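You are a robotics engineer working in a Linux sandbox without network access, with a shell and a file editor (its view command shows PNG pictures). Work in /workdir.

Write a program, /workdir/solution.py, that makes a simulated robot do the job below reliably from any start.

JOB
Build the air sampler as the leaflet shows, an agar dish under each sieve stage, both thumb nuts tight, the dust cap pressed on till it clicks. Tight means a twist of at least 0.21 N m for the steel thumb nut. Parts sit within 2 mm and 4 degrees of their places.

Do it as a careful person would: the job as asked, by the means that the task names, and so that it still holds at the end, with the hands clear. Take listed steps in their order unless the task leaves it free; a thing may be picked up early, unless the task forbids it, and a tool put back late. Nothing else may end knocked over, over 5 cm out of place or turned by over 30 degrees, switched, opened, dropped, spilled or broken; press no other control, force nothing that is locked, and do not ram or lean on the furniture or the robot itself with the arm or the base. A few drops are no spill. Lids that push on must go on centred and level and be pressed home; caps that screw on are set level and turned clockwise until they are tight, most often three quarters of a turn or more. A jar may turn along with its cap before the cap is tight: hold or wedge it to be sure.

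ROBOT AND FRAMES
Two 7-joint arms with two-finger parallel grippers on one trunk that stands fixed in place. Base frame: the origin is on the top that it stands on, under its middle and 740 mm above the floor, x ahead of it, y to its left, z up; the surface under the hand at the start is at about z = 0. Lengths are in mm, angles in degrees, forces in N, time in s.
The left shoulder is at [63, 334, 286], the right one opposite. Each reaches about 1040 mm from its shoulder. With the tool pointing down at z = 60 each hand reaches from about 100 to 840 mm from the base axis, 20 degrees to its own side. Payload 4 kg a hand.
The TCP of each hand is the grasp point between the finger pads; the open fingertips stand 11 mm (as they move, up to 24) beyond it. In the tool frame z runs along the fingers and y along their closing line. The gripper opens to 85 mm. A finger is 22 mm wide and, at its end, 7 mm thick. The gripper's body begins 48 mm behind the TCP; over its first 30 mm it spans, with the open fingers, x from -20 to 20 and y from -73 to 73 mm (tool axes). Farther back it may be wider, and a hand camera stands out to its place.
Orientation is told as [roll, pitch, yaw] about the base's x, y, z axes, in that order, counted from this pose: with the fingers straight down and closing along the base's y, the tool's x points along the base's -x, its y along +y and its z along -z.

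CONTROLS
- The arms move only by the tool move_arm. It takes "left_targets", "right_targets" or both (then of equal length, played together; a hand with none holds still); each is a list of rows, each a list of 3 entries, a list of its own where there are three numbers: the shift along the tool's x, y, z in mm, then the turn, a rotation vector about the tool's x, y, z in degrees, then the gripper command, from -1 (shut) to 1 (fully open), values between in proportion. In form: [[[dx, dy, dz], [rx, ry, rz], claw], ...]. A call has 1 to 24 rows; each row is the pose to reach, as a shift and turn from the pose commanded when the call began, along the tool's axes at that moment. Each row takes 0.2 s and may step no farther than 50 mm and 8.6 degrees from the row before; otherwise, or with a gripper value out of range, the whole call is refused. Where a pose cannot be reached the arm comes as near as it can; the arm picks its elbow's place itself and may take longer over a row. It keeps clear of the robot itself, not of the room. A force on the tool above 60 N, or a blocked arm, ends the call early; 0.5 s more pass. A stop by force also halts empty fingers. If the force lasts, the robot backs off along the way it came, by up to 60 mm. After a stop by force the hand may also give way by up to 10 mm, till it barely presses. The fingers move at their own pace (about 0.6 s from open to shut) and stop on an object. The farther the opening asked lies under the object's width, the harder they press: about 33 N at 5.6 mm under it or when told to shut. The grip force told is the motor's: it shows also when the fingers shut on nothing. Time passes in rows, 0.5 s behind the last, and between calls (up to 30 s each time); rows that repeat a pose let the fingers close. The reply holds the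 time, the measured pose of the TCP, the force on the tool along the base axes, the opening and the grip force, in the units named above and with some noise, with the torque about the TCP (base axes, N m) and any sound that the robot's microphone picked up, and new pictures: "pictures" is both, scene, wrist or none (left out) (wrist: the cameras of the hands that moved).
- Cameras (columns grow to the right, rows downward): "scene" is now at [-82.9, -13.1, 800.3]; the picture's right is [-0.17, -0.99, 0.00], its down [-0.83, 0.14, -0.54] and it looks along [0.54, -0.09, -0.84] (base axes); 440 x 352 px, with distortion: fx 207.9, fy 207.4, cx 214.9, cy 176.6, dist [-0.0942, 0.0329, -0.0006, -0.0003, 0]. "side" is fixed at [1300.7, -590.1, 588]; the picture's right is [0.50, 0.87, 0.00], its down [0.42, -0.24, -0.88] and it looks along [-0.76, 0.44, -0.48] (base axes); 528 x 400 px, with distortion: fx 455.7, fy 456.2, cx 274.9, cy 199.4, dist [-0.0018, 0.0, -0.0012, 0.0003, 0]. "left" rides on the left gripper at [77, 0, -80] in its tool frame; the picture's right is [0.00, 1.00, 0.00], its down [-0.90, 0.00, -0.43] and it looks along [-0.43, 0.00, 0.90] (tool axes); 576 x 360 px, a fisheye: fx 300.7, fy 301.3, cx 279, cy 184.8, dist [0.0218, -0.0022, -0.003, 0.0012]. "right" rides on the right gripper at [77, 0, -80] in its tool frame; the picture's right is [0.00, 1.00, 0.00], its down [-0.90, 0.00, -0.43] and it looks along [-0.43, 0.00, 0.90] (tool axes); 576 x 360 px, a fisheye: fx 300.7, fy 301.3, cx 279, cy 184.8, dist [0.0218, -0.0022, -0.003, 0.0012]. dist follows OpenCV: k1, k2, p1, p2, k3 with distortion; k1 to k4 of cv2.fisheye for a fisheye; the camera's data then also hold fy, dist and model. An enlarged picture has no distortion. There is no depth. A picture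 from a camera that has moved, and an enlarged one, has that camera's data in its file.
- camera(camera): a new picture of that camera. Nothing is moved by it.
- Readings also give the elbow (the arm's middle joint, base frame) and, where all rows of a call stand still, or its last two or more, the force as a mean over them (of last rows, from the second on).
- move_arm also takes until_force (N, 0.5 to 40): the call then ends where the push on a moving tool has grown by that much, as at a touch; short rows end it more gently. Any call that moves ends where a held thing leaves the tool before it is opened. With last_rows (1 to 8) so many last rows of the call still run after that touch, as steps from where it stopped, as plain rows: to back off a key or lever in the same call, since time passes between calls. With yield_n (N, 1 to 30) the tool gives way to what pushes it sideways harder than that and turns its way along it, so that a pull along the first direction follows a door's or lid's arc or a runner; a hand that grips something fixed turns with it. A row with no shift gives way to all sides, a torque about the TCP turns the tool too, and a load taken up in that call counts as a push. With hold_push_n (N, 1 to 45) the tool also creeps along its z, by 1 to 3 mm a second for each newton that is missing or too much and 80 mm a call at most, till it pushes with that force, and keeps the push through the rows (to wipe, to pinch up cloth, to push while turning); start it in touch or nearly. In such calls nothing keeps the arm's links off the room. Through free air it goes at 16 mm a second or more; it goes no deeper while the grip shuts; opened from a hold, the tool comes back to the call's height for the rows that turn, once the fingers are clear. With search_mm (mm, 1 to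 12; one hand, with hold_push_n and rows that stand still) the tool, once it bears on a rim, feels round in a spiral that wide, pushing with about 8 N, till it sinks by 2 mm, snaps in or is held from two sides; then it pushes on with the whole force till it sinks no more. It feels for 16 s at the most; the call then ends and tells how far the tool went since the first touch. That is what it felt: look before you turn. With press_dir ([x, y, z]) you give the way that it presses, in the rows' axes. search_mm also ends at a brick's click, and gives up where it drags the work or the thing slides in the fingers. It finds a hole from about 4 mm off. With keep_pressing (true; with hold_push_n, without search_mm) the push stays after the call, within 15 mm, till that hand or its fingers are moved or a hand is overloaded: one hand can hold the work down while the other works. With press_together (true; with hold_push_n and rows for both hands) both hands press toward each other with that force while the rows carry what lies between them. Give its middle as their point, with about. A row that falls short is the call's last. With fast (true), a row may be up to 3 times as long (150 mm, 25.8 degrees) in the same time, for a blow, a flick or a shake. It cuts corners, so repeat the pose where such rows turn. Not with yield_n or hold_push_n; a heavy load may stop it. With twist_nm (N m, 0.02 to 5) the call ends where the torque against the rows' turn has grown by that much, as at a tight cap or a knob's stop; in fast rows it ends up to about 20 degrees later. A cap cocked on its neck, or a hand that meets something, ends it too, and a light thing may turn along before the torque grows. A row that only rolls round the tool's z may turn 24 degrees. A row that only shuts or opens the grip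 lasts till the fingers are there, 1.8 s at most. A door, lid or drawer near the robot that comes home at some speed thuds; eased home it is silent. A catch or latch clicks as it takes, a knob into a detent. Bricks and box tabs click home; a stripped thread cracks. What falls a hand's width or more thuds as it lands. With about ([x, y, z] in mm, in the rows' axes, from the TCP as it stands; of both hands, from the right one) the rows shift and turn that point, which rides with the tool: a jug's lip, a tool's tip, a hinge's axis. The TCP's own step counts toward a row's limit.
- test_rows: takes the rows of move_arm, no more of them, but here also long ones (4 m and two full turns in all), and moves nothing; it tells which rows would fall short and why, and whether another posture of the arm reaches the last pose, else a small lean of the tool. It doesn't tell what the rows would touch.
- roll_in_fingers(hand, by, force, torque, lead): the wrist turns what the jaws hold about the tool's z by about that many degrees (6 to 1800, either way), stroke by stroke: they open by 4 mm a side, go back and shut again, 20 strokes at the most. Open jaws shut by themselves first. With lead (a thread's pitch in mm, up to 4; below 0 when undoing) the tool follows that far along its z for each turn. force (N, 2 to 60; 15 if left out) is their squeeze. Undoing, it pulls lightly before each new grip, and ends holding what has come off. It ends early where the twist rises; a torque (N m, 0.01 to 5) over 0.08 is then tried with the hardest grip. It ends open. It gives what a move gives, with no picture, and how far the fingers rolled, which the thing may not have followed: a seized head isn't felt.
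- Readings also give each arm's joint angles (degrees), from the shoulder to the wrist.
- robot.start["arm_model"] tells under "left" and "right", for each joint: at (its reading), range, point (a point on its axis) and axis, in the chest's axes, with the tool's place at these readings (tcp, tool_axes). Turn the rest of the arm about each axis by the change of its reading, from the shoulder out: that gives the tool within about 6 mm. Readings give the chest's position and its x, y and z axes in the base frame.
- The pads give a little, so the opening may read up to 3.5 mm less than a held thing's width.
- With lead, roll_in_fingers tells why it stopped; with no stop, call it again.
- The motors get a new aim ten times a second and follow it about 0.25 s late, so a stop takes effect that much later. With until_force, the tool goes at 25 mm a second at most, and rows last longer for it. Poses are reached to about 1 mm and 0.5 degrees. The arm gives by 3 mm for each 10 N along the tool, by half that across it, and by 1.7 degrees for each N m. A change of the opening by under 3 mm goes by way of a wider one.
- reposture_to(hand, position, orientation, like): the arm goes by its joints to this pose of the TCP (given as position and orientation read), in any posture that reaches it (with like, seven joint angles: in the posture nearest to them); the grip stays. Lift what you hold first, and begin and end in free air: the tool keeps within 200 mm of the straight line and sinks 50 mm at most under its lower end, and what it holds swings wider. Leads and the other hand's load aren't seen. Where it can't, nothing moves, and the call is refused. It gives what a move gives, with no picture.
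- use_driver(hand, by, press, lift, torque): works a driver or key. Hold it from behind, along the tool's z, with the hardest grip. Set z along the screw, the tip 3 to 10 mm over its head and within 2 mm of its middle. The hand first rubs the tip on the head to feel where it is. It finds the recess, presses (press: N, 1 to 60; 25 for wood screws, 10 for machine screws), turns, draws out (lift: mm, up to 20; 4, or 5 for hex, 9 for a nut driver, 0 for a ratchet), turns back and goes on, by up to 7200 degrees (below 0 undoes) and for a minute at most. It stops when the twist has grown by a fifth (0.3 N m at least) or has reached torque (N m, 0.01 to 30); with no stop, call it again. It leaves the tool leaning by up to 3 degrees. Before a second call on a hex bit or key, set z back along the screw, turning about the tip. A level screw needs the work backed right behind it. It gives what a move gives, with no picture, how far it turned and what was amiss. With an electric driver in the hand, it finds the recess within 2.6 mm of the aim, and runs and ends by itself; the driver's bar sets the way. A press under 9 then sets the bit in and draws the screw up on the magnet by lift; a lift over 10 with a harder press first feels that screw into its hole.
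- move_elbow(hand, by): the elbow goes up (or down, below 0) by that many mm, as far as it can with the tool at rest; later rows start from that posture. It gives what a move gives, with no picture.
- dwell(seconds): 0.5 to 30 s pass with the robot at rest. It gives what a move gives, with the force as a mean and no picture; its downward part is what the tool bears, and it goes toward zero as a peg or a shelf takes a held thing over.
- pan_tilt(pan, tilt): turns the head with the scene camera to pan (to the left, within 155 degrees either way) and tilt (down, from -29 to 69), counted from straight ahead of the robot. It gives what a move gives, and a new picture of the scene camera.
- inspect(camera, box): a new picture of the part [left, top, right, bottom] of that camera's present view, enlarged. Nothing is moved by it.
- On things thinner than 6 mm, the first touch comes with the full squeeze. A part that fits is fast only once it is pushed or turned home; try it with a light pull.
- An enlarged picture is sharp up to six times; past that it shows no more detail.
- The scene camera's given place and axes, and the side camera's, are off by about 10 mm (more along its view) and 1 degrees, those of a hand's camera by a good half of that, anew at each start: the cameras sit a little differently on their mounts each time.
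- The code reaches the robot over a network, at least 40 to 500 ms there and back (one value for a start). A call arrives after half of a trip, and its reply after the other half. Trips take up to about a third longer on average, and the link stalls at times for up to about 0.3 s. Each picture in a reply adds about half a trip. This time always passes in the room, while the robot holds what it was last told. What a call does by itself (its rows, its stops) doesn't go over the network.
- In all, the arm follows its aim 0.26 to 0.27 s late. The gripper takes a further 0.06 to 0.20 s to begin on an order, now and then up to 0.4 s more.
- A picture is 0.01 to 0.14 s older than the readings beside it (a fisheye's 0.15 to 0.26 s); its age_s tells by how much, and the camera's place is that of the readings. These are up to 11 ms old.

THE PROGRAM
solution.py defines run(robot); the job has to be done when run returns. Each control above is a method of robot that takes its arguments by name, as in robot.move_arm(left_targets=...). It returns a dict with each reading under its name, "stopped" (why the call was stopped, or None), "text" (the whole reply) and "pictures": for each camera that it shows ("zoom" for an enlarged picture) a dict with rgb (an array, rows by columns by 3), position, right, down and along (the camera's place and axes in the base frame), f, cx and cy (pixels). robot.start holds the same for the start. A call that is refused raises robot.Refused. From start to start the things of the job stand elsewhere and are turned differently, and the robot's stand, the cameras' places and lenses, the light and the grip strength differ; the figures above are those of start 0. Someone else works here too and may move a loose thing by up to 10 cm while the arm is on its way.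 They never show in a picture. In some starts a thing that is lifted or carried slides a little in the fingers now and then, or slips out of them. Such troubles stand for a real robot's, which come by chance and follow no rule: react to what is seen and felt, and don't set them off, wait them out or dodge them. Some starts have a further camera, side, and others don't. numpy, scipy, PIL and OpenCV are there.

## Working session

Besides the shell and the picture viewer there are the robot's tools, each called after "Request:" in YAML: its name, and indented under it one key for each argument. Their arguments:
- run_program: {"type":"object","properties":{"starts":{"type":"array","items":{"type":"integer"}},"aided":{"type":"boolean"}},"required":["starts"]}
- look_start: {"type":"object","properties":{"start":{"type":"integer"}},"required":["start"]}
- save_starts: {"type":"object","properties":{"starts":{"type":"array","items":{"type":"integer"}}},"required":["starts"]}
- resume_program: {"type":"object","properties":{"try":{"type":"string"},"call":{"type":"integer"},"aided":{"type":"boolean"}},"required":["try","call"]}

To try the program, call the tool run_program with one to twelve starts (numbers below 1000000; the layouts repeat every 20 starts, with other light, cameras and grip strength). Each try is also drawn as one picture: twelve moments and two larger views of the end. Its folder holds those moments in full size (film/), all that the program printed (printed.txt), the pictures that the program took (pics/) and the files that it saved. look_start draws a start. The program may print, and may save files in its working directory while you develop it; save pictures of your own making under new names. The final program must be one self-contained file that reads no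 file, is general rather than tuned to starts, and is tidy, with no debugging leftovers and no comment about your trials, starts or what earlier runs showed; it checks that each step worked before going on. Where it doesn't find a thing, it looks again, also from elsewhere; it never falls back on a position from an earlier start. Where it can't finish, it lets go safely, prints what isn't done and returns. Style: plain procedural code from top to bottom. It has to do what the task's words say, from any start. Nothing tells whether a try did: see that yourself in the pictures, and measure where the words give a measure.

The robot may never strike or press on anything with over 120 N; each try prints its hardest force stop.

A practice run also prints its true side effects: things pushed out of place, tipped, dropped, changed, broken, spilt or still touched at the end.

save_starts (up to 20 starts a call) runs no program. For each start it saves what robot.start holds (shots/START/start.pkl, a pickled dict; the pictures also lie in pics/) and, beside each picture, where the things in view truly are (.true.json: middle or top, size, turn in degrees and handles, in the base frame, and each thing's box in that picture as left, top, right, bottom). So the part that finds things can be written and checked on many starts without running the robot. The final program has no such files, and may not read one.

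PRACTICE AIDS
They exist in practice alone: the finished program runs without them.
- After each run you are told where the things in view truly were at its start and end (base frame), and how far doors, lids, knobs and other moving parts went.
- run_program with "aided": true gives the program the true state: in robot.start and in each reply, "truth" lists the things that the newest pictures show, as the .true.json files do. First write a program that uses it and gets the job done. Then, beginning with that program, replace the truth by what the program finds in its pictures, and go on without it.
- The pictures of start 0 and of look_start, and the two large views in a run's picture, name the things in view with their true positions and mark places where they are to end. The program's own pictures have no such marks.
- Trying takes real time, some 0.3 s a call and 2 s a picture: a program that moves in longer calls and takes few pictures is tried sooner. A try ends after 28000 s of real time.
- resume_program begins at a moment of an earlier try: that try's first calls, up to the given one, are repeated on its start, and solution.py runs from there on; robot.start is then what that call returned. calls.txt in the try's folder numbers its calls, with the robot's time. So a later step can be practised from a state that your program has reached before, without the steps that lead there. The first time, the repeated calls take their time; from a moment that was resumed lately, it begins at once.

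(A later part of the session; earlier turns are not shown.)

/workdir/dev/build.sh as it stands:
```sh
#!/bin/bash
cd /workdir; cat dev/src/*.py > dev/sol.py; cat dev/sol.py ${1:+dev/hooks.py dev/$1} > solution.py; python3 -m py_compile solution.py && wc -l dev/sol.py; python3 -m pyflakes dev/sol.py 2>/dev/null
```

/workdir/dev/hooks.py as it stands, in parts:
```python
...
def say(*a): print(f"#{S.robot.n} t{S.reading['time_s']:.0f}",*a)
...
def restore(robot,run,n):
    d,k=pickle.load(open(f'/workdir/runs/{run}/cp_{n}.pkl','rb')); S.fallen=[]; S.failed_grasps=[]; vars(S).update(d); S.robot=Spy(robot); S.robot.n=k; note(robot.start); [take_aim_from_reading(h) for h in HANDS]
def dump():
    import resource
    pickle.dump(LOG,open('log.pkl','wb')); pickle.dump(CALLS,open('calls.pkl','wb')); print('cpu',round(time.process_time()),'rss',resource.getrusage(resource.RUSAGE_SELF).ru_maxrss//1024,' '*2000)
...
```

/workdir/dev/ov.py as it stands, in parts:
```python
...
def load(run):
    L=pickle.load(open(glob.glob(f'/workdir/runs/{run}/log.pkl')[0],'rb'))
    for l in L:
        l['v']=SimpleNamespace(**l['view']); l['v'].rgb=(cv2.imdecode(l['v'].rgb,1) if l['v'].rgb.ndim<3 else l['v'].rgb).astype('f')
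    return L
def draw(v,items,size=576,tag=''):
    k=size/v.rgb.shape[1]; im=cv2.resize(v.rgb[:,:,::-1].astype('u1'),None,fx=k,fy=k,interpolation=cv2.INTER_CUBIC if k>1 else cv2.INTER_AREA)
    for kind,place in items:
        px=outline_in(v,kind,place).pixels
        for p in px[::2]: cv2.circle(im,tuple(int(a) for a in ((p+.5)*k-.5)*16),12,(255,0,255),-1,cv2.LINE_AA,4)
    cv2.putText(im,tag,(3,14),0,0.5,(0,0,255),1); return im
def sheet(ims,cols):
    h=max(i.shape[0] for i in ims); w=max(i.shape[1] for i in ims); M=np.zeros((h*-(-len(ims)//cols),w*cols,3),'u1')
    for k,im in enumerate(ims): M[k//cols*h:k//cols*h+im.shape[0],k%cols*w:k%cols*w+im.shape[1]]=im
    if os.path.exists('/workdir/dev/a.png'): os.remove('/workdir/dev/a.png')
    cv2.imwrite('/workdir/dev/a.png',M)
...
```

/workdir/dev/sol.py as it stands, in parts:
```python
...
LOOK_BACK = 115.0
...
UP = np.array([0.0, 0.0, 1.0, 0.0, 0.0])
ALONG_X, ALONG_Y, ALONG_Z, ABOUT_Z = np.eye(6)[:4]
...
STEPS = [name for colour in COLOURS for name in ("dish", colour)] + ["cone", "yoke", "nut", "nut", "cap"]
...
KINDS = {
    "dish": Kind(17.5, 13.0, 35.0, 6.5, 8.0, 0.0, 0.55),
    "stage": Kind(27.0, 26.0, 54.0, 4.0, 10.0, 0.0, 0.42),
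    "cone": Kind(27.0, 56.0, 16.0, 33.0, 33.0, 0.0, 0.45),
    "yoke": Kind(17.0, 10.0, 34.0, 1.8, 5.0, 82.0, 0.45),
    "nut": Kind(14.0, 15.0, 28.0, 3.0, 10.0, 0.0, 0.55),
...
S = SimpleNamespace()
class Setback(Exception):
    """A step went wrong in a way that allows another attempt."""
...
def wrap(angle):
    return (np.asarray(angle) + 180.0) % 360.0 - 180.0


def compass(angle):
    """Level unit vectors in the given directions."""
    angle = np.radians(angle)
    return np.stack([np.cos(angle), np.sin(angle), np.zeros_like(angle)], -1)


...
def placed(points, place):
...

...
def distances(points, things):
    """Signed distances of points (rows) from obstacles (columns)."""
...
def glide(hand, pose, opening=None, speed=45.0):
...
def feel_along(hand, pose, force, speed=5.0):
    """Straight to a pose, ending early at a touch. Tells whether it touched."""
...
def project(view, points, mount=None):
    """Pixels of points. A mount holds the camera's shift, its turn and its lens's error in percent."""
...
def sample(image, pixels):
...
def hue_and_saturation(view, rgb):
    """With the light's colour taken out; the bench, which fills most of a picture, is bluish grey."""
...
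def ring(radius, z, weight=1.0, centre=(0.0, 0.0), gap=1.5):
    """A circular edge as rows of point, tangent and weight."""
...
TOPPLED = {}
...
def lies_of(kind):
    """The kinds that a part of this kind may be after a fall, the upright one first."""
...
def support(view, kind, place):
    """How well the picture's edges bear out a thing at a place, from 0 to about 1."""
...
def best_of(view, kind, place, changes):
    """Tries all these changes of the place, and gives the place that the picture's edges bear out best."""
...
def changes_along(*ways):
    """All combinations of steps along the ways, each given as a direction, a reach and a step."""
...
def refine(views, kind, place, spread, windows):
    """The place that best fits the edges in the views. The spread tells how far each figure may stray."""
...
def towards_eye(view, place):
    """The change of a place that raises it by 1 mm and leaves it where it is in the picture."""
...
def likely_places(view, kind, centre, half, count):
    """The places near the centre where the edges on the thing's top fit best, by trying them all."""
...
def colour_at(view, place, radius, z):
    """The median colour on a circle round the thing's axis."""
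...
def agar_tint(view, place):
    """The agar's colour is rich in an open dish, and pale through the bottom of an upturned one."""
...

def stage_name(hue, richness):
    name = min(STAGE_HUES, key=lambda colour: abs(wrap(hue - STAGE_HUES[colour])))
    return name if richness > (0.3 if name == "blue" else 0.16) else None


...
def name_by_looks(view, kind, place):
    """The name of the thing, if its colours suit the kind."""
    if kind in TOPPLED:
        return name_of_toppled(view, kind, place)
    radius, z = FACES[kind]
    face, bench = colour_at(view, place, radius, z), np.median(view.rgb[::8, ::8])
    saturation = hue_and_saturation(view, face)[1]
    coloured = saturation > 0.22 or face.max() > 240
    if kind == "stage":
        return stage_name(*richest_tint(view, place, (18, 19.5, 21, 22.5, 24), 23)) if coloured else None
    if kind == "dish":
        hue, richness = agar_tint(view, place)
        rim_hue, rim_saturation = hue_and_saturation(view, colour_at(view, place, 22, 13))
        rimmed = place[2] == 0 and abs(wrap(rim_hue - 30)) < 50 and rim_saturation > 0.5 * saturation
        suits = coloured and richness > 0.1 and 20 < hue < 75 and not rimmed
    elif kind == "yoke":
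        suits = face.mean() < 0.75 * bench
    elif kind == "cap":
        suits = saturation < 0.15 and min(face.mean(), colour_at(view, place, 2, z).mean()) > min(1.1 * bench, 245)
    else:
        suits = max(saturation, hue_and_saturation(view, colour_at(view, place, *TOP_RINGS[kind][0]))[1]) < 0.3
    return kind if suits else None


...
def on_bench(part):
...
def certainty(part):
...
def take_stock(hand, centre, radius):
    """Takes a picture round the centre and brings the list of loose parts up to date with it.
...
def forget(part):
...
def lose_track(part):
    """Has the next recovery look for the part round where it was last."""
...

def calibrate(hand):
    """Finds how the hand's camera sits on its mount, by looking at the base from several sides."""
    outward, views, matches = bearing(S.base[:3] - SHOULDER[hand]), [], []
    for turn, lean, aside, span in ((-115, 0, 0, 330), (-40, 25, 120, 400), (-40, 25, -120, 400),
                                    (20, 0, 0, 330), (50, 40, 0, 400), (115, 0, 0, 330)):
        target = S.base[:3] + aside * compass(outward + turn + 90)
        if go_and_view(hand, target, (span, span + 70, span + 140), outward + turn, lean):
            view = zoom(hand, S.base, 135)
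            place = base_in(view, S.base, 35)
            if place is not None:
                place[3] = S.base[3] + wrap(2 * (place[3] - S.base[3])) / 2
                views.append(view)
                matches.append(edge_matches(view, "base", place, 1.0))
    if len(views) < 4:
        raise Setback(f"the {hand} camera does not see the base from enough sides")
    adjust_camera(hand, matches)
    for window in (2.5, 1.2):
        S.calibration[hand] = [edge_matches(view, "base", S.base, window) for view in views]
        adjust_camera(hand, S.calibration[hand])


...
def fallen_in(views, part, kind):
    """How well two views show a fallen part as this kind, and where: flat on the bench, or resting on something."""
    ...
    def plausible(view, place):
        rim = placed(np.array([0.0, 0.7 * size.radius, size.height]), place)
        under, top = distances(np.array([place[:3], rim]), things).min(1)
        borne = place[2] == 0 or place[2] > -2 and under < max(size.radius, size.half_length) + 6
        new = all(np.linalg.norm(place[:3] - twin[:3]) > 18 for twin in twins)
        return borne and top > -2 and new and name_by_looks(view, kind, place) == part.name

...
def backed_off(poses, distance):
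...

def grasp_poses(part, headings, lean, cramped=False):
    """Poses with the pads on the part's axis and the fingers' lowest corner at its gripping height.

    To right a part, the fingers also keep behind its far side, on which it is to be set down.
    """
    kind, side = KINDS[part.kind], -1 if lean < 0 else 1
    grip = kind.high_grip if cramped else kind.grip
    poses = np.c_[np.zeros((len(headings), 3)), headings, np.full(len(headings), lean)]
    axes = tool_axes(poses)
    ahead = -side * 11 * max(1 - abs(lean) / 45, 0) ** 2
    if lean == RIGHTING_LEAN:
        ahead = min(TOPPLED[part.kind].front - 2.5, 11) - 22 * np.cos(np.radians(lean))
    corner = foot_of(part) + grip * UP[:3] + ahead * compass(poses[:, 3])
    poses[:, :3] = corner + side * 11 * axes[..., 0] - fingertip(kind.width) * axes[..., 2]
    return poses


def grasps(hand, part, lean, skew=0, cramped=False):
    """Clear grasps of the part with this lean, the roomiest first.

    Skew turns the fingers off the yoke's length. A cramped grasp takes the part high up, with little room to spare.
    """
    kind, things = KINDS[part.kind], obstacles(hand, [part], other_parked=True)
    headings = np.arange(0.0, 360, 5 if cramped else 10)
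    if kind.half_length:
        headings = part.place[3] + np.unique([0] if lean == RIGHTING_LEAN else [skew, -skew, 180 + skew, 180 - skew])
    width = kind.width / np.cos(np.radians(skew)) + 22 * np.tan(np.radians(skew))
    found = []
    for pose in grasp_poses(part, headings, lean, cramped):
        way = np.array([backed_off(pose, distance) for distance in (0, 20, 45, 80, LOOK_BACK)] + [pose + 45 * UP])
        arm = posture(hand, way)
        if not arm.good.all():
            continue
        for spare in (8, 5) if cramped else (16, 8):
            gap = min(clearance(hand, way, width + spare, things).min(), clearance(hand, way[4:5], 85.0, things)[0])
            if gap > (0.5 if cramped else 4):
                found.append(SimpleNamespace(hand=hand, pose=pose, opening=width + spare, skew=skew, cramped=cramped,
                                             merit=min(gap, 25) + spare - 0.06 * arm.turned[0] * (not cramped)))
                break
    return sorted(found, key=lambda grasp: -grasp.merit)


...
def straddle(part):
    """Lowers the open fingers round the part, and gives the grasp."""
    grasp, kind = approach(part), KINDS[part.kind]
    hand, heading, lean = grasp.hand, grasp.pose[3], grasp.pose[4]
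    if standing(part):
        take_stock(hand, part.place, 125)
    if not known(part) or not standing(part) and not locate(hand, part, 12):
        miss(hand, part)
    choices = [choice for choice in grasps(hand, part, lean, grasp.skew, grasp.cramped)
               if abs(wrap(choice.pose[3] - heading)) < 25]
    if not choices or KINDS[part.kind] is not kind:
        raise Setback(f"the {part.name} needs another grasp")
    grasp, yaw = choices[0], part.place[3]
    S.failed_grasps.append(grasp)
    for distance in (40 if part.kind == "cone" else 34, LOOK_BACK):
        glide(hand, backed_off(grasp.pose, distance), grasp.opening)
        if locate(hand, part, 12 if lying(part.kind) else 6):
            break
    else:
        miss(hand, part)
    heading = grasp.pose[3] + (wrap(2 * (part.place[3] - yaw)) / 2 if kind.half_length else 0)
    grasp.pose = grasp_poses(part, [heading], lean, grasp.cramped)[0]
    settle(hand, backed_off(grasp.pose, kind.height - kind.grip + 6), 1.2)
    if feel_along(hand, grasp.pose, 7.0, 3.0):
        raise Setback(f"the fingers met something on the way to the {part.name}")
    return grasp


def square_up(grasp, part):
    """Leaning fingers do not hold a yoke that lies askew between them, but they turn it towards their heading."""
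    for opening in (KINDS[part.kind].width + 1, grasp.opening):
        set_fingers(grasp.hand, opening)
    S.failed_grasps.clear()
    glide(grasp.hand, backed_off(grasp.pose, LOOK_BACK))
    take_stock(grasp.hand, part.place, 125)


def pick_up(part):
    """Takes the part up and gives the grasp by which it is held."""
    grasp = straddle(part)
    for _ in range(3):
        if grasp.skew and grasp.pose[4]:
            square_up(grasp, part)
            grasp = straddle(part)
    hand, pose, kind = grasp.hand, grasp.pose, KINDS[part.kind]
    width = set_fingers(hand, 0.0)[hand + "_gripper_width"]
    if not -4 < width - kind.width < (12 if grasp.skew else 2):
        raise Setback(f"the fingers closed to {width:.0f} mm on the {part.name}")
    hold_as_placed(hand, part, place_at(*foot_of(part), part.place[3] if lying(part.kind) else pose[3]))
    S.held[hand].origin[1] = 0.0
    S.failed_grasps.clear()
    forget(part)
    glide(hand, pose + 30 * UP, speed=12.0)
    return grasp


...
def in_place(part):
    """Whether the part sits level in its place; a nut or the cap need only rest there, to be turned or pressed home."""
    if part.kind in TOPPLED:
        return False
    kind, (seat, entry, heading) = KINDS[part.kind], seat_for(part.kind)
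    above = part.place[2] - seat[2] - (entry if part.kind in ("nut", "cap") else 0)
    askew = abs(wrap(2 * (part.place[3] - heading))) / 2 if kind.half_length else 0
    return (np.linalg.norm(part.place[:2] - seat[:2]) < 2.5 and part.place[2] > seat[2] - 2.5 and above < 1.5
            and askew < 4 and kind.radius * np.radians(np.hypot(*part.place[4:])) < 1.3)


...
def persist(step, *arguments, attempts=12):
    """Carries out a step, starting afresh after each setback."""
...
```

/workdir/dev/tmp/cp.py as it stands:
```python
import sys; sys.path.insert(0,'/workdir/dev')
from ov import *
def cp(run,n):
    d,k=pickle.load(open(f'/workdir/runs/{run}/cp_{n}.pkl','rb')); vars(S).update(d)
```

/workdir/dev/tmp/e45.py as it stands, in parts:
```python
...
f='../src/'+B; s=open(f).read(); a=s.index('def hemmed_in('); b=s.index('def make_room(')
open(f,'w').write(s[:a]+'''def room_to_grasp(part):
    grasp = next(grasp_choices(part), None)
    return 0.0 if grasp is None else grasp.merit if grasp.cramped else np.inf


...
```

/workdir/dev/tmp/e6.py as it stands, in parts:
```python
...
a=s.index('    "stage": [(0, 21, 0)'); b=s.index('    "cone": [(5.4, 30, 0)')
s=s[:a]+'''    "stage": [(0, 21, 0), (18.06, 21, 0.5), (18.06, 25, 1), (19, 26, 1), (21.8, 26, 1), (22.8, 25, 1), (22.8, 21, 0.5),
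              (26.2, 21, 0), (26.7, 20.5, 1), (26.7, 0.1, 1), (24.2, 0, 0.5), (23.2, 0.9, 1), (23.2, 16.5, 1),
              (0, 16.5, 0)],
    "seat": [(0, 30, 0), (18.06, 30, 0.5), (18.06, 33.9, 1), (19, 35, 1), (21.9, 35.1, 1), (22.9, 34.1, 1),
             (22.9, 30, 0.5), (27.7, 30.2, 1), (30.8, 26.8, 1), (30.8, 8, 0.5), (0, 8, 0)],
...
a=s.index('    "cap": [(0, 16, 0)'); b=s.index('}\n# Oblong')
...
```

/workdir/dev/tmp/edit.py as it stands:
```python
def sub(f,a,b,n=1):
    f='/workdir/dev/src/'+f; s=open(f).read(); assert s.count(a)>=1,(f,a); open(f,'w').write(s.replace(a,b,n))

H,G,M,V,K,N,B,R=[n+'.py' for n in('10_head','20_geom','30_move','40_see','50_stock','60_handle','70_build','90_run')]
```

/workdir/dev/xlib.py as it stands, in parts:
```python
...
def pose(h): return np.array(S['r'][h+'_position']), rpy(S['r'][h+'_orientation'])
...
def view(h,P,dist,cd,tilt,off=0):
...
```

```bash
cd /workdir/dev; cat > tmp/x2.py <<'E'
import sys,glob,copy; sys.path.insert(0,'/workdir/dev')
from ov import *
from multiprocessing import Pool
cv2.setNumThreads(1)
def views_of(e):
    vs=[]
    for l in e['views']:
        v=SimpleNamespace(**l['view']); v.rgb=cv2.imdecode(v.rgb,1).astype('f'); vs.append(v)
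    return vs
def one(f):
    out=[]
    for e in pickle.load(open(f,'rb')):
        vs=views_of(e); k=e['k']
        if len(vs)<2: continue
        for mode in ('phantom','real'):
            vars(S).update(copy.deepcopy(e['state']))
            if mode=='phantom':
                if k>=len(STEPS): continue
                name=STEPS[k]; c=[p for p in S.parts if p.name==name and not p.fitted]
                if not c: continue
                part=max(c,key=lambda p:np.linalg.norm(p.place[:2]-e['guess'][:2]))
            else:
                if k==0: continue
                part=[p for p in S.parts if p.fitted][-1]; part.fitted=False
            true=part.place.copy(); forget(part); part.place=np.r_[e['guess'],true[3:]]; S.stray=part
            for kind in lies_of(part.kind):
                s=fallen_in(vs,part,kind)
                out.append((f.split('/')[-2],k,mode,part.name,kind,round(certainty(s),2),None if s.place is None else np.r_[s.place[:2]-S.base[:2],s.place[2:]],None if s.place is None else np.linalg.norm(s.place[:3]-true[:3])))
    return out
if __name__=='__main__':
    R=sum(Pool().map(one,sorted(glob.glob('/workdir/runs/044_*/stack.pkl'))),[])
    pickle.dump(R,open('/workdir/dev/tmp/x2.pkl','wb'))
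    print('PHANTOMS')
    for r in sorted(R,key=lambda r:(r[1],r[4])):
        if r[2]=='phantom' and r[5]>0.0 and r[7]>15: print(r[0][-3:],*r[1:2],*r[3:7])
    print('REAL missed')
    import itertools
    for key,g in itertools.groupby([r for r in R if r[2]=='real'],key=lambda r:r[:2]):
        g=list(g); b=max(g,key=lambda r:r[5])
        if b[5]<=0.03 or b[4] in TOPPLED or b[7]>3: print(key[0][-3:],key[1],*b[3:],'| upright',*g[0][5:])
E
time python3 tmp/x2.py
```

```text
Still running in the background as job /tmp/bash_jobs.1000/ef7ba1abdff7 (pid 7256).
```

```bash
cd /workdir/dev/tmp; python3 - <<'E'
from edit import *
sub(N,'''def grasp_poses(part, headings, lean, cramped=False):
    """Poses with the pads on the part's axis and the fingers' lowest corner at its gripping height.

    To right a part, the fingers also keep behind its far side, on which it is to be set down.
    """
''','''def askew(part, heading):
    """The angle from a heading to the length of an oblong part."""
    return (KINDS[part.kind].half_length > 0) * wrap(2 * (part.place[3] - heading)) / 2


def grasp_poses(part, headings, lean, skew=0, cramped=False):
    """Poses with the pads on the part's axis and the fingers' lowest corner at its gripping height.

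    To right a part, the fingers also keep behind its far side, on which it is to be set down.
    Leaning fingers cannot hold the yoke askew: they go round its end instead, to swing it.
    """
''')
sub(N,'''    poses[:, :3] = corner + side''','''    if lean and skew:
        corner -= side * 0.7 * kind.half_length * compass(poses[:, 3] + askew(part, poses[:, 3]))
    poses[:, :3] = corner + side''')
sub(N,'''def grasps(hand, part, lean''','''def swung(part, pose):
    """Where open fingers round the yoke's end have to go to swing it into their heading."""
    return pose + np.r_[np.sign(pose[4]) * 2.2 * askew(part, pose[3]) * compass(pose[3] + 90), 0.0, 0.0]


def grasps(hand, part, lean''')
sub(N,'''    for pose in grasp_poses(part, headings, lean, cramped):
        way = np.array([backed_off(pose, distance) for distance in (0, 20, 45, 80, LOOK_BACK)] + [pose + 45 * UP])
''','''    for pose in grasp_poses(part, headings, lean, skew, cramped):
        way = np.array([backed_off(pose, distance) for distance in (0, 20, 45, 80, LOOK_BACK)] + [pose + 45 * UP])
        if lean and skew:
            way = np.vstack([way + share * (swung(part, pose) - pose) for share in (0, 0.33, 0.67, 1)])
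''')
sub(N,'''    grasp, yaw = choices[0], part.place[3]
''','''    grasp, skew = choices[0], askew(part, choices[0].pose[3])
''')
sub(N,'''    heading = grasp.pose[3] + (wrap(2 * (part.place[3] - yaw)) / 2 if kind.half_length else 0)
    grasp.pose = grasp_poses(part, [heading], lean, grasp.cramped)[0]
''','''    heading = grasp.pose[3] + askew(part, grasp.pose[3]) - skew
    grasp.pose = grasp_poses(part, [heading], lean, grasp.skew, grasp.cramped)[0]
''')
f='../src/'+N; s=open(f).read(); a=s.index('def square_up('); b=s.index('def pick_up(')
open(f,'w').write(s[:a]+'''def swing_round(grasp, part):
    """Pushes the straddled end of the yoke aside, and looks how it lies then."""
    if feel_along(grasp.hand, swung(part, grasp.pose), 7.0):
        raise Setback(f"the {part.name} does not swing freely")
    glide(grasp.hand, backed_off(S.aim[grasp.hand], LOOK_BACK), speed=20.0)
    take_stock(grasp.hand, part.place, 125)


'''+s[b:])
sub(N,'''            square_up(grasp, part)''','''            swing_round(grasp, part)''')
sub(B,'''    askew = abs(wrap(2 * (part.place[3] - heading))) / 2 if kind.half_length else 0
''','')
sub(B,'and askew < 4 and','and abs(askew(part, heading)) < 4 and')
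E
grep -n "grasp_poses(" ../src/*.py; cat /tmp/bash_jobs.1000/ef7ba1abdff7/stdout; cat ../t_12.py | head -30; grep -n "CHECKPOINT cone" /workdir/runs/044_start{240,251,254,274}/printed.txt; grep -n -B6 -A3 "enough sides" /workdir/runs/044_start255/printed.txt | cut -c1-200
```

```text
../src/60_handle.py:18:def grasp_poses(part, headings, lean, skew=0, cramped=False):
../src/60_handle.py:54:    for pose in grasp_poses(part, headings, lean, skew, cramped):
../src/60_handle.py:168:    grasp.pose = grasp_poses(part, [heading], lean, grasp.skew, grasp.cramped)[0]
../src/70_build.py:205:    pose, opening = grasp_poses(low, [bearing(rod - SHOULDER[hand]) + 75], 0)[0], KINDS["nut"].width + 11
def search_everywhere(name=None):
    for hand in sorted(HANDS,key=lambda h:h!=S.builder):
        if missing(): search(hand)
def run(robot):
    try:
        begin(Spy(robot)); prepare()
        print([(p.name,p.place[:2].round(),round(p.score,2)) for p in S.parts])
        if missing():
            search_near('left',np.array([365.,414,0])); print([(p.name,p.place[:2].round(),round(p.score,2)) for p in S.parts])
        for part in [p for p in S.parts if p.name=='nut']:
            try:
                grasp=approach(part); take_stock(grasp.hand,part.place,125); say('score',part.score)
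                glide(grasp.hand,backed_off(grasp.pose,34),grasp.opening); locate(grasp.hand,part,6); lose_track(part); recover()
            except Setback as e: print(e); recover()
    except Exception: traceback.print_exc(file=__import__('sys').stdout)
    say('END'); dump()
/workdir/runs/044_start240/printed.txt:192:#358 t732 CHECKPOINT cone
/workdir/runs/044_start251/printed.txt:182:#337 t762 CHECKPOINT cone
/workdir/runs/044_start254/printed.txt:263:#455 t984 CHECKPOINT cone
/workdir/runs/044_start274/printed.txt:185:#348 t833 CHECKPOINT cone
1-#4 t18 leaflet [480. 120.  15.]
2-#6 t22 base [ 449.52 -180.15    0.     -0.57]
3-   #18 t53.3 move_elbow {'hand': 'right', 'by': 10.0} stop:  p [416.1, -310.0, 268.3] F [0.5, -0.6, -0.3] T [-0.02, 0.01, 0.02] w 85.3 
4-   #21 t59.0 move_elbow {'hand': 'right', 'by': 10.0} stop:  p [409.7, -214.7, 268.5] F [0.0, -0.3, 0.3] T [-0.03, 0.0, 0.01] w 85.3 
5:the right camera does not see the base from enough sides
6-#23 t61 CHECKPOINT RECOVER
7-   #28 t76.6 move_elbow {'hand': 'right', 'by': 10.0} stop:  p [450.0, -224.7, 227.0] F [-0.3, 0.8, -0.5] T [0.01, -0.01, 0.01] w 85.3 
8-   #41 t104.7 move_elbow {'hand': 'right', 'by': 10.295880543268026} stop:  p [418.3, -148.5, 226.3] F [0.0, -0.7, -0.2] T [0.01, 0.0, 0.01] w 85.3 
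```

```bash
ps aux | grep x2.py | head; cat /tmp/bash_jobs.1000/ef7ba1abdff7/stdout /tmp/bash_jobs.1000/ef7ba1abdff7/stderr; cd /workdir/dev; cat > tmp/x3.py <<'E'
import sys,glob,copy; sys.path.insert(0,'/workdir/dev/tmp')
from cp import *
L=load('044_start255')[:16]
cp('044_start255',23)
ims=[]
for l in L:
    if l['why']=='calibrate':
        S.mount['right']=l['mount']; S.base=l['base']; v=l['v']
        sup=[]
        for place in likely_places(v,'base',S.base,35,3):
            for _ in range(2):
                nearer = towards_eye(v, place)
                changes = changes_along((ALONG_X, 7, 1), (ALONG_Y, 7, 1), (nearer, 24, 3), (ABOUT_Z, 1.5, 0.75))
                place=refine([v], "base", best_of(v, "base", place, changes), (3, 3, 8, 1, 1, 1), (2.5, 1.5, 1.0))
            sup.append((round(support(v,'base',place),2),place))
        print(l['n'],sup)
        ims.append(draw(v,[('base',max(sup,key=lambda s:s[0])[1])] if sup else [],380,f"{l['n']} {[s[0] for s in sup]}"))
sheet(ims,4)
E
python3 tmp/x3.py
```

```text
agent     7512  0.0  0.0   4320  2660 ?        S    16:25   0:00 grep x2.py
9 [(np.float64(0.56), array([ 455.35, -197.07,   12.7 ,   -0.79,   -0.72,   -0.04])), (np.float64(0.29), array([ 431.52, -152.84,   29.12,   89.26,    0.55,   -0.17])), (np.float64(0.25), array([ 460.7 , -150.41,   14.03,   89.44,    0.16,    0.28]))]
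11 [(np.float64(0.6), array([ 452.71, -179.29,   15.91,   -0.66,    0.22,   -0.07])), (np.float64(0.36), array([ 432.57, -179.26,   15.29,   -0.68,   -0.05,   -0.01])), (np.float64(0.33), array([ 454.15, -199.83,    8.33,   -0.61,    0.55,   -0.  ]))]
13 [(np.float64(0.76), array([ 457.01, -183.88,   10.04,   -0.61,    0.53,    0.16])), (np.float64(0.44), array([ 481.34, -184.41,   10.98,   -0.5 ,   -0.11,    0.61])), (np.float64(0.31), array([ 427.61, -183.87,   11.37,   -0.59,   -0.31,    0.35]))]
15 [(np.float64(0.76), array([ 453.75, -177.46,    6.47,   -0.83,    0.59,    0.34])), (np.float64(0.38), array([ 433.55, -177.52,    5.25,   -0.76,   -0.07,    0.07])), (np.float64(0.27), array([ 422.95, -223.52,  -37.16,  172.86,    0.19,    0.11]))]
19 [(np.float64(0.77), array([ 447.28, -182.23,   10.18,   -0.45,   -0.01,    0.87])), (np.float64(0.16), array([ 476.45, -146.02,    4.03,   12.21,    0.09,    0.16]))]
23 [(np.float64(0.54), array([ 442.28, -178.16,   14.39,   -0.72,    0.43,   -0.21])), (np.float64(0.38), array([ 454.68, -182.29,    5.49,   -0.74,   -0.07,   -0.14])), (np.float64(0.29), array([ 475.56, -178.82,   13.69,   -0.8 ,    0.01,   -0.02]))]
29 [(np.float64(0.79), array([ 453.25, -193.78,    6.28,   -0.75,    0.11,    0.02])), (np.float64(0.27), array([ 430.79, -146.57,   -3.96,   89.36,   -0.29,    0.03])), (np.float64(0.25), array([ 462.58, -147.78,    0.19,   89.34,   -0.2 ,    0.01]))]
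31 [(np.float64(0.59), array([ 452.51, -179.1 ,   15.94,   -0.7 ,    0.27,    0.  ])), (np.float64(0.33), array([ 419.  , -183.34,    5.3 ,   -0.57,   -0.16,   -0.24])), (np.float64(0.33), array([ 453.97, -199.35,    8.18,  179.4 ,    0.68,    0.08]))]
33 [(np.float64(0.77), array([ 457.2 , -183.88,   10.33,   -0.59,    0.28,    0.24])), (np.float64(0.44), array([ 481.54, -184.34,   10.96,   -0.5 ,   -0.21,    0.47])), (np.float64(0.32), array([ 422.24, -184.05,   12.28,   -0.57,   -0.71,    0.28]))]
35 [(np.float64(0.76), array([ 453.82, -177.31,    6.4 ,   -0.84,    0.56,    0.36])), (np.float64(0.4), array([ 432.1 , -177.54,    4.44,   -0.75,   -0.6 ,    0.02])), (np.float64(0.35), array([ 416.74, -177.08,    5.41,   -0.76,    0.04,    0.08]))]
38 [(np.float64(0.77), array([ 447.38, -182.21,    9.92,   -0.46,   -0.04,    0.88])), (np.float64(0.17), array([ 476.91, -146.61,    5.85,   11.6 ,    0.24,   -0.07]))]
42 [(np.float64(0.77), array([ 441.73, -182.2 ,    6.22,   -0.71,    0.11,   -0.3 ])), (np.float64(0.35), array([ 475.54, -182.76,    5.9 ,   -0.75,   -0.12,   -0.17])), (np.float64(0.36), array([ 475.35, -182.77,    5.85,   -0.76,   -0.15,   -0.15]))]
```

View /workdir/dev/a.png

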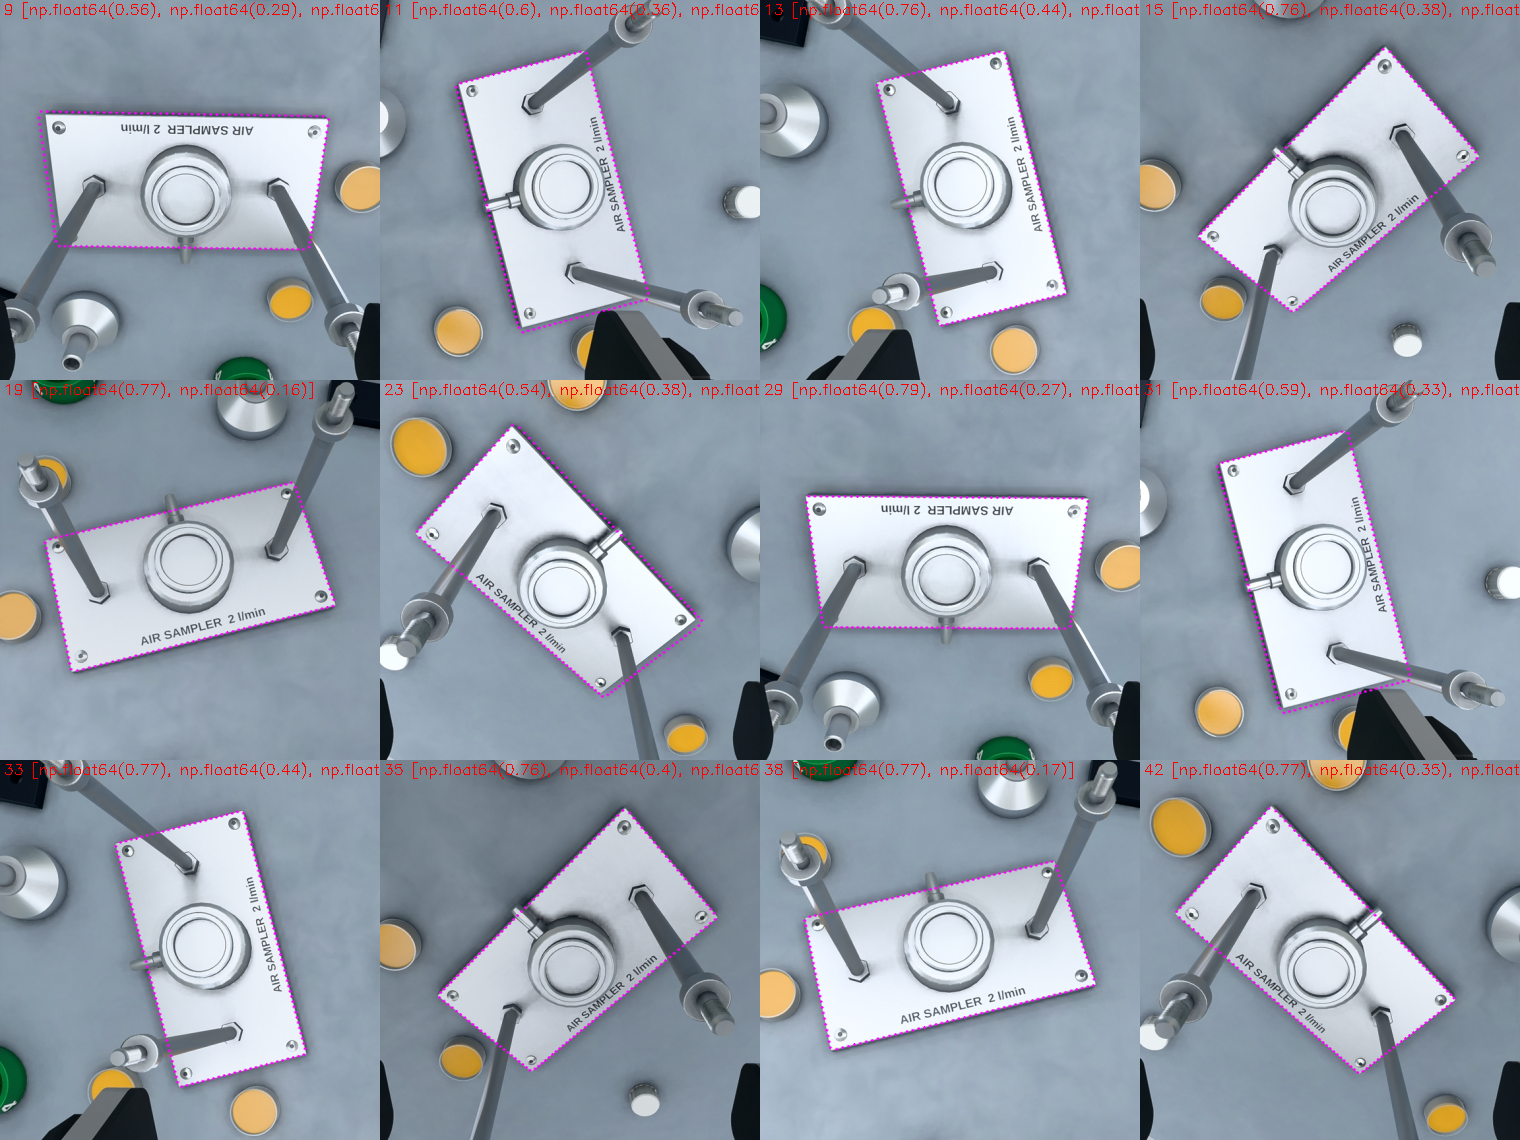

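```bash
cd /workdir/dev; cat > tmp/x4.py <<'E'
import sys,glob,copy; sys.path.insert(0,'/workdir/dev/tmp')
from cp import *
cv2.setNumThreads(1)
def old(v,place):
    for _ in range(2):
        changes = changes_along((ALONG_X, 7, 1), (ALONG_Y, 7, 1), (towards_eye(v, place), 24, 3), (ABOUT_Z, 1.5, 0.75))
        place=refine([v], "base", best_of(v, "base", place, changes), (3, 3, 8, 1, 1, 1), (2.5, 1.5, 1.0))
    return place
def new(v,place):
    nearer=towards_eye(v,place)
    changes = changes_along((ALONG_X, 7, 1), (ALONG_Y, 7, 1), (nearer, 2, 2), (ABOUT_Z, 1.5, 0.75))
    places=[refine([v], "base", best_of(v, "base", place+rise*nearer, changes), (3, 3, 8, 1, 1, 1), (2.5, 1.5, 1.0)) for rise in range(-24,25,6)]
    return max(places,key=lambda p:support(v,'base',p))
R=[]
for f in sorted(glob.glob('/workdir/runs/04[24]_*/log.pkl')):
    L=pickle.load(open(f,'rb'))
    for l in L:
        if l['why']!='calibrate': continue
        v=SimpleNamespace(**l['view']); v.rgb=cv2.imdecode(v.rgb,1).astype('f'); S.mount[v.camera]=l['mount']; S.base=l['base']
        c=likely_places(v,'base',S.base,35,1)
        if not c: continue
        t=time.process_time(); a=old(v,c[0]); t1=time.process_time(); b=new(v,c[0]); t2=time.process_time()
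        R.append((support(v,'base',a),support(v,'base',b),t1-t,t2-t1))
        if min(R[-1][:2])<.66 or abs(R[-1][0]-R[-1][1])>.05: print(f[-14:-8],l['n'],np.array(R[-1][:2]),a[2].round(1),b[2].round(1),flush=True)
R=np.array(R); print(len(R),np.percentile(R,[1,5,25,50,95],axis=0))
E
timeout 560 python3 tmp/x4.py; cat /tmp/bash_jobs.1000/ef7ba1abdff7/stdout
```

```text
art207 15 [0.7 0.8] -10.8 -12.6
art207 21 [0.67 0.76] -9.4 -11.3
art213 89 [0.57 0.78] 2.7 -4.7
art227 21 [0.64 0.75] -6.4 -8.7
art255 9 [0.56 0.79] 12.7 6.2
art255 11 [0.6  0.79] 15.9 8.4
art255 23 [0.54 0.77] 14.4 5.8
art255 31 [0.59 0.78] 15.9 8.4
210 [[0.57 0.72 0.51 0.74]
 [0.72 0.75 0.53 0.76]
 [0.77 0.77 0.56 0.82]
 [0.78 0.78 0.6  0.9 ]
 [0.81 0.81 0.86 1.11]]
PHANTOMS
240 5 yellow upturned stage 0.02 [-2.03  3.65 48.72  0.    9.36  3.26]
252 5 yellow upturned stage 0.04 [-1.06  3.52 48.54  0.    6.62  2.61]
245 6 dish dish 0.02 [-0.95  0.79 90.2   0.   17.24 10.26]
254 6 dish dish 0.01 [-0.74  2.98 90.66  0.   10.37 10.81]
253 8 dish dish 0.01 [  1.74  -0.95 110.85   0.     5.3  -16.3 ]
REAL missed
240 14 nut nut 0.05 [-64.36  -0.67 182.7    0.    -2.48  -2.24] 3.2678197674914227 | upright 0.05 [-64.36  -0.67 182.7    0.    -2.48  -2.24] 3.2678197674914227
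241 13 nut nut -0.11 [87.78 30.31 22.72  0.    3.79 10.5 ] 186.16429768531222 | upright -0.11 [87.78 30.31 22.72  0.    3.79 10.5 ] 186.16429768531222
241 14 nut upturned nut -0.24 [-39.78  86.14   0.     0.     0.     0.  ] 241.13078645492274 | upright -0.25 [-41.09  84.89   0.     0.     0.     0.  ] 240.56119662703088
252 13 nut upturned nut -0.17 [ -2.7    5.74 173.2    0.    18.87   9.67] 67.68548145415552 | upright -0.31 [-85.78  41.3    0.     0.     0.     0.  ] 239.57952376684852
253 13 nut upturned nut -0.24 [-46.52  32.41  24.94   0.    -1.25   8.11] 167.8080276385289 | upright -0.28 [ 20.76 -68.06  47.94   0.    -1.08  -8.74] 191.12549639254502
260 13 nut upturned nut -0.21 [ -0.04   5.68 173.15   0.    18.15   4.01] 65.03953858220164 | upright -0.31 [-83.88  41.7    0.     0.     0.     0.  ] 238.77732686579552
271 12 yoke yoke -0.01 [  0.31   0.67 165.63   0.22  -0.66   0.28] 0.14248072918440202 | upright -0.01 [  0.31   0.67 165.63   0.22  -0.66   0.28] 0.14248072918440202
```

```bash
cd /workdir/dev; python3 - <<'E'
import pickle,numpy as np,collections
R=pickle.load(open('tmp/x2.pkl','rb'))
D=collections.defaultdict(list)
for r in R:
    if r[2]=='phantom' and (r[7] is None or r[7]>15): D['phantom',r[4]].append(r[5])
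    elif r[2]=='real' and ' ' not in r[4]: D['real',r[4]].append(r[5])
for k,v in sorted(D.items()):
    v=np.sort(v); print(k,len(v),v[-8:] if k[0]=='phantom' else np.r_[v[:8],np.median(v)])
E
cd ../runs; grep -h "FALLEN" 0[34]*/printed.txt | awk '{for(i=1;i<=NF;i++) if($i=="margin" && $(i+1)>0.0 && $(i+1)<0.1) print}' | sed -E 's/ +/ /g; s/^#[0-9]+ t[0-9]+ FALLEN //; s/guess \[[^]]*\]//' | cut -c1-170 | head -60
```

```text
('phantom', 'cap') 12 [-0.3  -0.3  -0.3  -0.29 -0.29 -0.28 -0.27 -0.27]
('phantom', 'cone') 12 [-0.31 -0.3  -0.3  -0.3  -0.29 -0.29 -0.29 -0.21]
('phantom', 'dish') 59 [-0.03 -0.02 -0.01 -0.01  0.    0.01  0.01  0.02]
('phantom', 'lying cap') 11 [-0.35 -0.35 -0.35 -0.35 -0.35 -0.35 -0.35 -0.35]
('phantom', 'lying cone') 12 [-0.35 -0.35 -0.35 -0.35 -0.35 -0.35 -0.35 -0.35]
('phantom', 'lying dish') 59 [-0.35 -0.35 -0.35 -0.35 -0.35 -0.35 -0.35 -0.35]
('phantom', 'lying nut') 23 [-0.35 -0.35 -0.35 -0.35 -0.35 -0.35 -0.35 -0.35]
('phantom', 'lying stage') 58 [-0.35 -0.35 -0.35 -0.35 -0.35 -0.35 -0.35 -0.35]
('phantom', 'nut') 24 [-0.28 -0.25 -0.15 -0.15 -0.13 -0.12 -0.1  -0.08]
('phantom', 'stage') 59 [-0.27 -0.2  -0.2  -0.16 -0.16 -0.16 -0.14 -0.08]
('phantom', 'upturned cap') 12 [-0.12 -0.12 -0.12 -0.1  -0.09 -0.09 -0.05 -0.02]
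('phantom', 'upturned dish') 60 [-0.58 -0.58 -0.58 -0.36 -0.36 -0.35 -0.31 -0.29]
('phantom', 'upturned nut') 24 [-0.17 -0.16 -0.15 -0.14 -0.13 -0.13 -0.12 -0.09]
('phantom', 'upturned stage') 59 [-0.17 -0.14 -0.13 -0.13 -0.06  0.    0.02  0.04]
('phantom', 'yoke') 12 [-0.3  -0.29 -0.29 -0.28 -0.27 -0.27 -0.26 -0.22]
('real', 'cap') 12 [0.16 0.18 0.18 0.18 0.19 0.2  0.2  0.2  0.2 ]
('real', 'cone') 12 [0.13 0.16 0.17 0.17 0.17 0.18 0.18 0.19 0.18]
('real', 'dish') 60 [0.12 0.12 0.13 0.13 0.13 0.13 0.14 0.14 0.2 ]
('real', 'nut') 24 [-0.31 -0.31 -0.28 -0.25 -0.11  0.05  0.08  0.09  0.11]
('real', 'stage') 60 [0.13 0.14 0.16 0.18 0.19 0.2  0.21 0.21 0.25]
('real', 'yoke') 12 [-0.01   0.05   0.05   0.06   0.06   0.06   0.07   0.08   0.065]
cone  lying cone found [348.51 157.12 0. 296.21 0. 0. ] score 0.51 margin 0.09 true- [ -8.51 16.88 -9.04 114. ]
blue  upturned stage found [350.43 0.37 0. 0. 0. 0. ] score 0.52 margin 0.06 true- [-0.43 -0.37 -0. 0. ]
nut  lying nut found [ 652.57 -346.69 0. 238.33 0. 0. ] score 0.46 margin 0.04 true- [-2.57 -1.31 0.15 90. ]
nut  lying nut found [ 674.48 -341.93 0. 296.63 0. 0. ] score 0.44 margin 0.02 true- [-0.48 -2.07 0.15 90. ]
nut  lying nut found [ 674.35 -341.9 0. 296.79 0. 0. ] score 0.45 margin 0.03 true- [-0.35 -2.1 0.15 90. ]
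nut  upturned nut found [439.93 -83.59 0. 0. 0. 0. ] score 0.58 margin 0.08 true- [ 0.07 -0.41 0.55 0. ]
red  upturned stage found [ 314.62 -103.4 0. 0. 0. 0. ] score 0.51 margin 0.05 true- [-0.62 1.4 -0. 0. ]
dish  dish found [ 549.06 -184.72 90.39 0. -9.34 5.48] score 0.57 margin 0.02 true- [ -0.06 -0.28 -17.89 0. ]
blue  upturned stage found [ 311.59 -204.32 0. 0. 0. 0. ] score 0.5 margin 0.04 true- [-2.59 0.32 -0. 0. ]
yellow  upturned stage found [ 116.48 -526.38 0. 0. 0. 0. ] score 0.51 margin 0.05 true- [-1.48 2.38 -0. 0. ]
nut  upturned nut found [173.05 265.46 0. 0. 0. 0. ] score 0.51 margin 0.01 true- [-1.05 0.54 0.55 0. ]
nut  upturned nut found [281.67 438.54 0. 0. 0. 0. ] score 0.54 margin 0.04 true- [-1.67 -0.54 0.55 0. ]
yellow  upturned stage found [324.22 33.97 0. 0. 0. 0. ] score 0.49 margin 0.03 true- [-0.22 0.03 -0. 0. ]
nut  upturned nut found [ 558.35 -324.18 0. 0. 0. 0. ] score 0.58 margin 0.08 true- [0.65 0.18 0.55 0. ]
nut  nut found [ 549.79 -341.62 0. 0. 0. 0. ] score 0.6 margin 0.05 true- [ 0.21 1.62 0.5 180. ]
nut  upturned nut found [ 549.71 -341.45 0. 0. 0. 0. ] score 0.58 margin 0.08 true- [ 0.29 1.45 0.55 180. ]
red  upturned stage found [ 159.57 -231.71 0. 0. 0. 0. ] score 0.49 margin 0.03 true- [ 0.43 -0.29 -0. 0. ]
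nut  lying nut found [278.15 -38.92 0. 38.37 0. 0. ] score 0.4 margin 0.05 true- [ 0.85 0.92 0.15 90. ]
orange  upturned stage found [ 137.85 -253.69 0. 0. 0. 0. ] score 0.54 margin 0.08 true- [-0.85 -1.31 -0. 0. ]
nut  upturned nut found [ 499.9 -326.92 0. 0. 0. 0. ] score 0.54 margin 0.04 true- [ 0.1 -0.08 0.55 0. ]
green  stage found [395.21 -45.46 0. 0. 0. 0. ] score 0.48 margin 0.06 true- [ 0.79 -1.54 0. 180. ]
```

```bash
cd /workdir/dev; cat > tmp/x5.py <<'E'
import sys,glob,copy; sys.path.insert(0,'/workdir/dev/tmp')
from x2 import *
R=pickle.load(open('/workdir/dev/tmp/x2.pkl','rb'))
def feat(v,place):
    cols=sample(v.rgb, project(v, placed(np.vstack([ring(17.0,z)[:,:3] for z in (10.0,12.8)]),place)))
    s=hue_and_saturation(v,cols)[1]
    rich=agar_tint(v,place)[1]
    return hue_and_saturation(v,colour_at(v,place,17,12.8))[1]/rich, np.percentile(s,20)/rich
out={'phantom':[],'real':[],'coarse':[]}
for f in sorted(glob.glob('/workdir/runs/044_*/stack.pkl')):
    for e in pickle.load(open(f,'rb')):
        vars(S).update(e['state']); vs=views_of(e)
        for r in R:
            if r[0]==f.split('/')[-2] and r[1]==e['k'] and r[4]=='dish' and r[6] is not None and r[6][2]>20 and r[5]>-.15:
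                p=r[6]+np.r_[S.base[:2],0,0,0,0]
                for v in vs:
                    out[r[2]].append(feat(v,p))
                    if r[2]=='real':
                        for dz in(-4,4): out['coarse'].append(feat(v,p+dz*towards_eye(v,p)+.7*ALONG_X))
for k,v in out.items(): print(k,len(v)); print(np.percentile(np.array(v,float),[0,2,10,50,90,98,100],axis=0).T)
E
python3 tmp/x5.py
```

```text
phantom 50
[[0.74 0.75 0.82 0.97 1.01 1.03 1.03]
 [0.64 0.68 0.77 0.89 0.96 0.97 0.98]]
real 120
[[0.01 0.02 0.04 0.18 0.32 0.4  0.45]
 [0.02 0.02 0.03 0.07 0.14 0.16 0.18]]
coarse 240
[[0.   0.02 0.05 0.19 0.41 0.49 0.52]
 [0.02 0.03 0.03 0.08 0.16 0.2  0.26]]
```

```bash
cd /workdir/dev/tmp; python3 - <<'E'
from edit import *
sub(V,'''def stage_name(''','''def grey_walled(view, place):
    """A dish has a grey wall, which tells it from the ring of a yellow or orange stage."""
    wall = sample(view.rgb, project(view, placed(np.vstack([ring(17, z)[:, :3] for z in (10, 12.8)]), place)))
    return np.percentile(hue_and_saturation(view, wall)[1], 20) < 0.45 * agar_tint(view, place)[1]


def stage_name(''')
sub(V,'''        rimmed = place[2] == 0 and abs(wrap(rim_hue - 30)) < 50 and rim_saturation > 0.5 * saturation
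        suits = coloured and richness > 0.1 and 20 < hue < 75 and not rimmed
''','''        rimmed = abs(wrap(rim_hue - 30)) < 50 and rim_saturation > 0.5 * saturation
        suits = coloured and richness > 0.1 and 20 < hue < 75 and (grey_walled(view, place) if place[2] else not rimmed)
''')
sub(K,'''        rim = placed(np.array([0.0, 0.7 * size.radius, size.height]), place)
        under, top = distances(np.array([place[:3], rim]), things).min(1)
''','''        points = np.array([[0, 0, 0], [0, 0.7, 0.6], [0, -0.7, 0.6]]) * [0, size.radius, size.height]
        under, *sides = distances(placed(points, place), things).min(1)
''')
sub(K,'return borne and top > -2 and new','return borne and min(sides) > -3 and new')
sub(K,'''        changes = changes_along((ALONG_X, 7, 1), (ALONG_Y, 7, 1), (nearer, 24, 3), (ABOUT_Z, 1.5, 0.75))
        return refine([view], "base", best_of(view, "base", place, changes), (3, 3, 8, 1, 1, 1), (2.5, 1.5, 1.0))
''','''        changes = changes_along((ALONG_X, 7, 1), (ALONG_Y, 7, 1), (nearer, 2, 2), (ABOUT_Z, 1.5, 0.75))
        rough = [best_of(view, "base", place + rise * nearer, changes) for rise in range(-24, 25, 6)]
        fine = [refine([view], "base", guess, (3, 3, 8, 1, 1, 1), (2.5, 1.5, 1.0)) for guess in rough]
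        return max(fine, key=lambda guess: support(view, "base", guess))
''')
sub(N,'''    if not -4 < width - kind.width < (12 if grasp.skew else 2):
''','''    if not -4 < width - kind.width < (12 if grasp.skew else 2):
        if not on_bench(part):
            lose_track(part)
''')
E
cd ..; cat > t_16.py <<'E'
def run(robot):
    try:
        t=robot.start['time_s']
        run,n=min([('044_start240',358,732),('044_start251',337,762),('044_start254',455,984),('044_start274',348,833)],key=lambda r:abs(r[2]-t))[:2]
        restore(robot,run,n)
        persist(fetch_and_fit,'yoke')
    except Exception: traceback.print_exc(file=__import__('sys').stdout)
    say('END'); dump()
E
./build.sh t_16.py; awk 'length>120' sol.py
```

```text
2112 dev/sol.py
```

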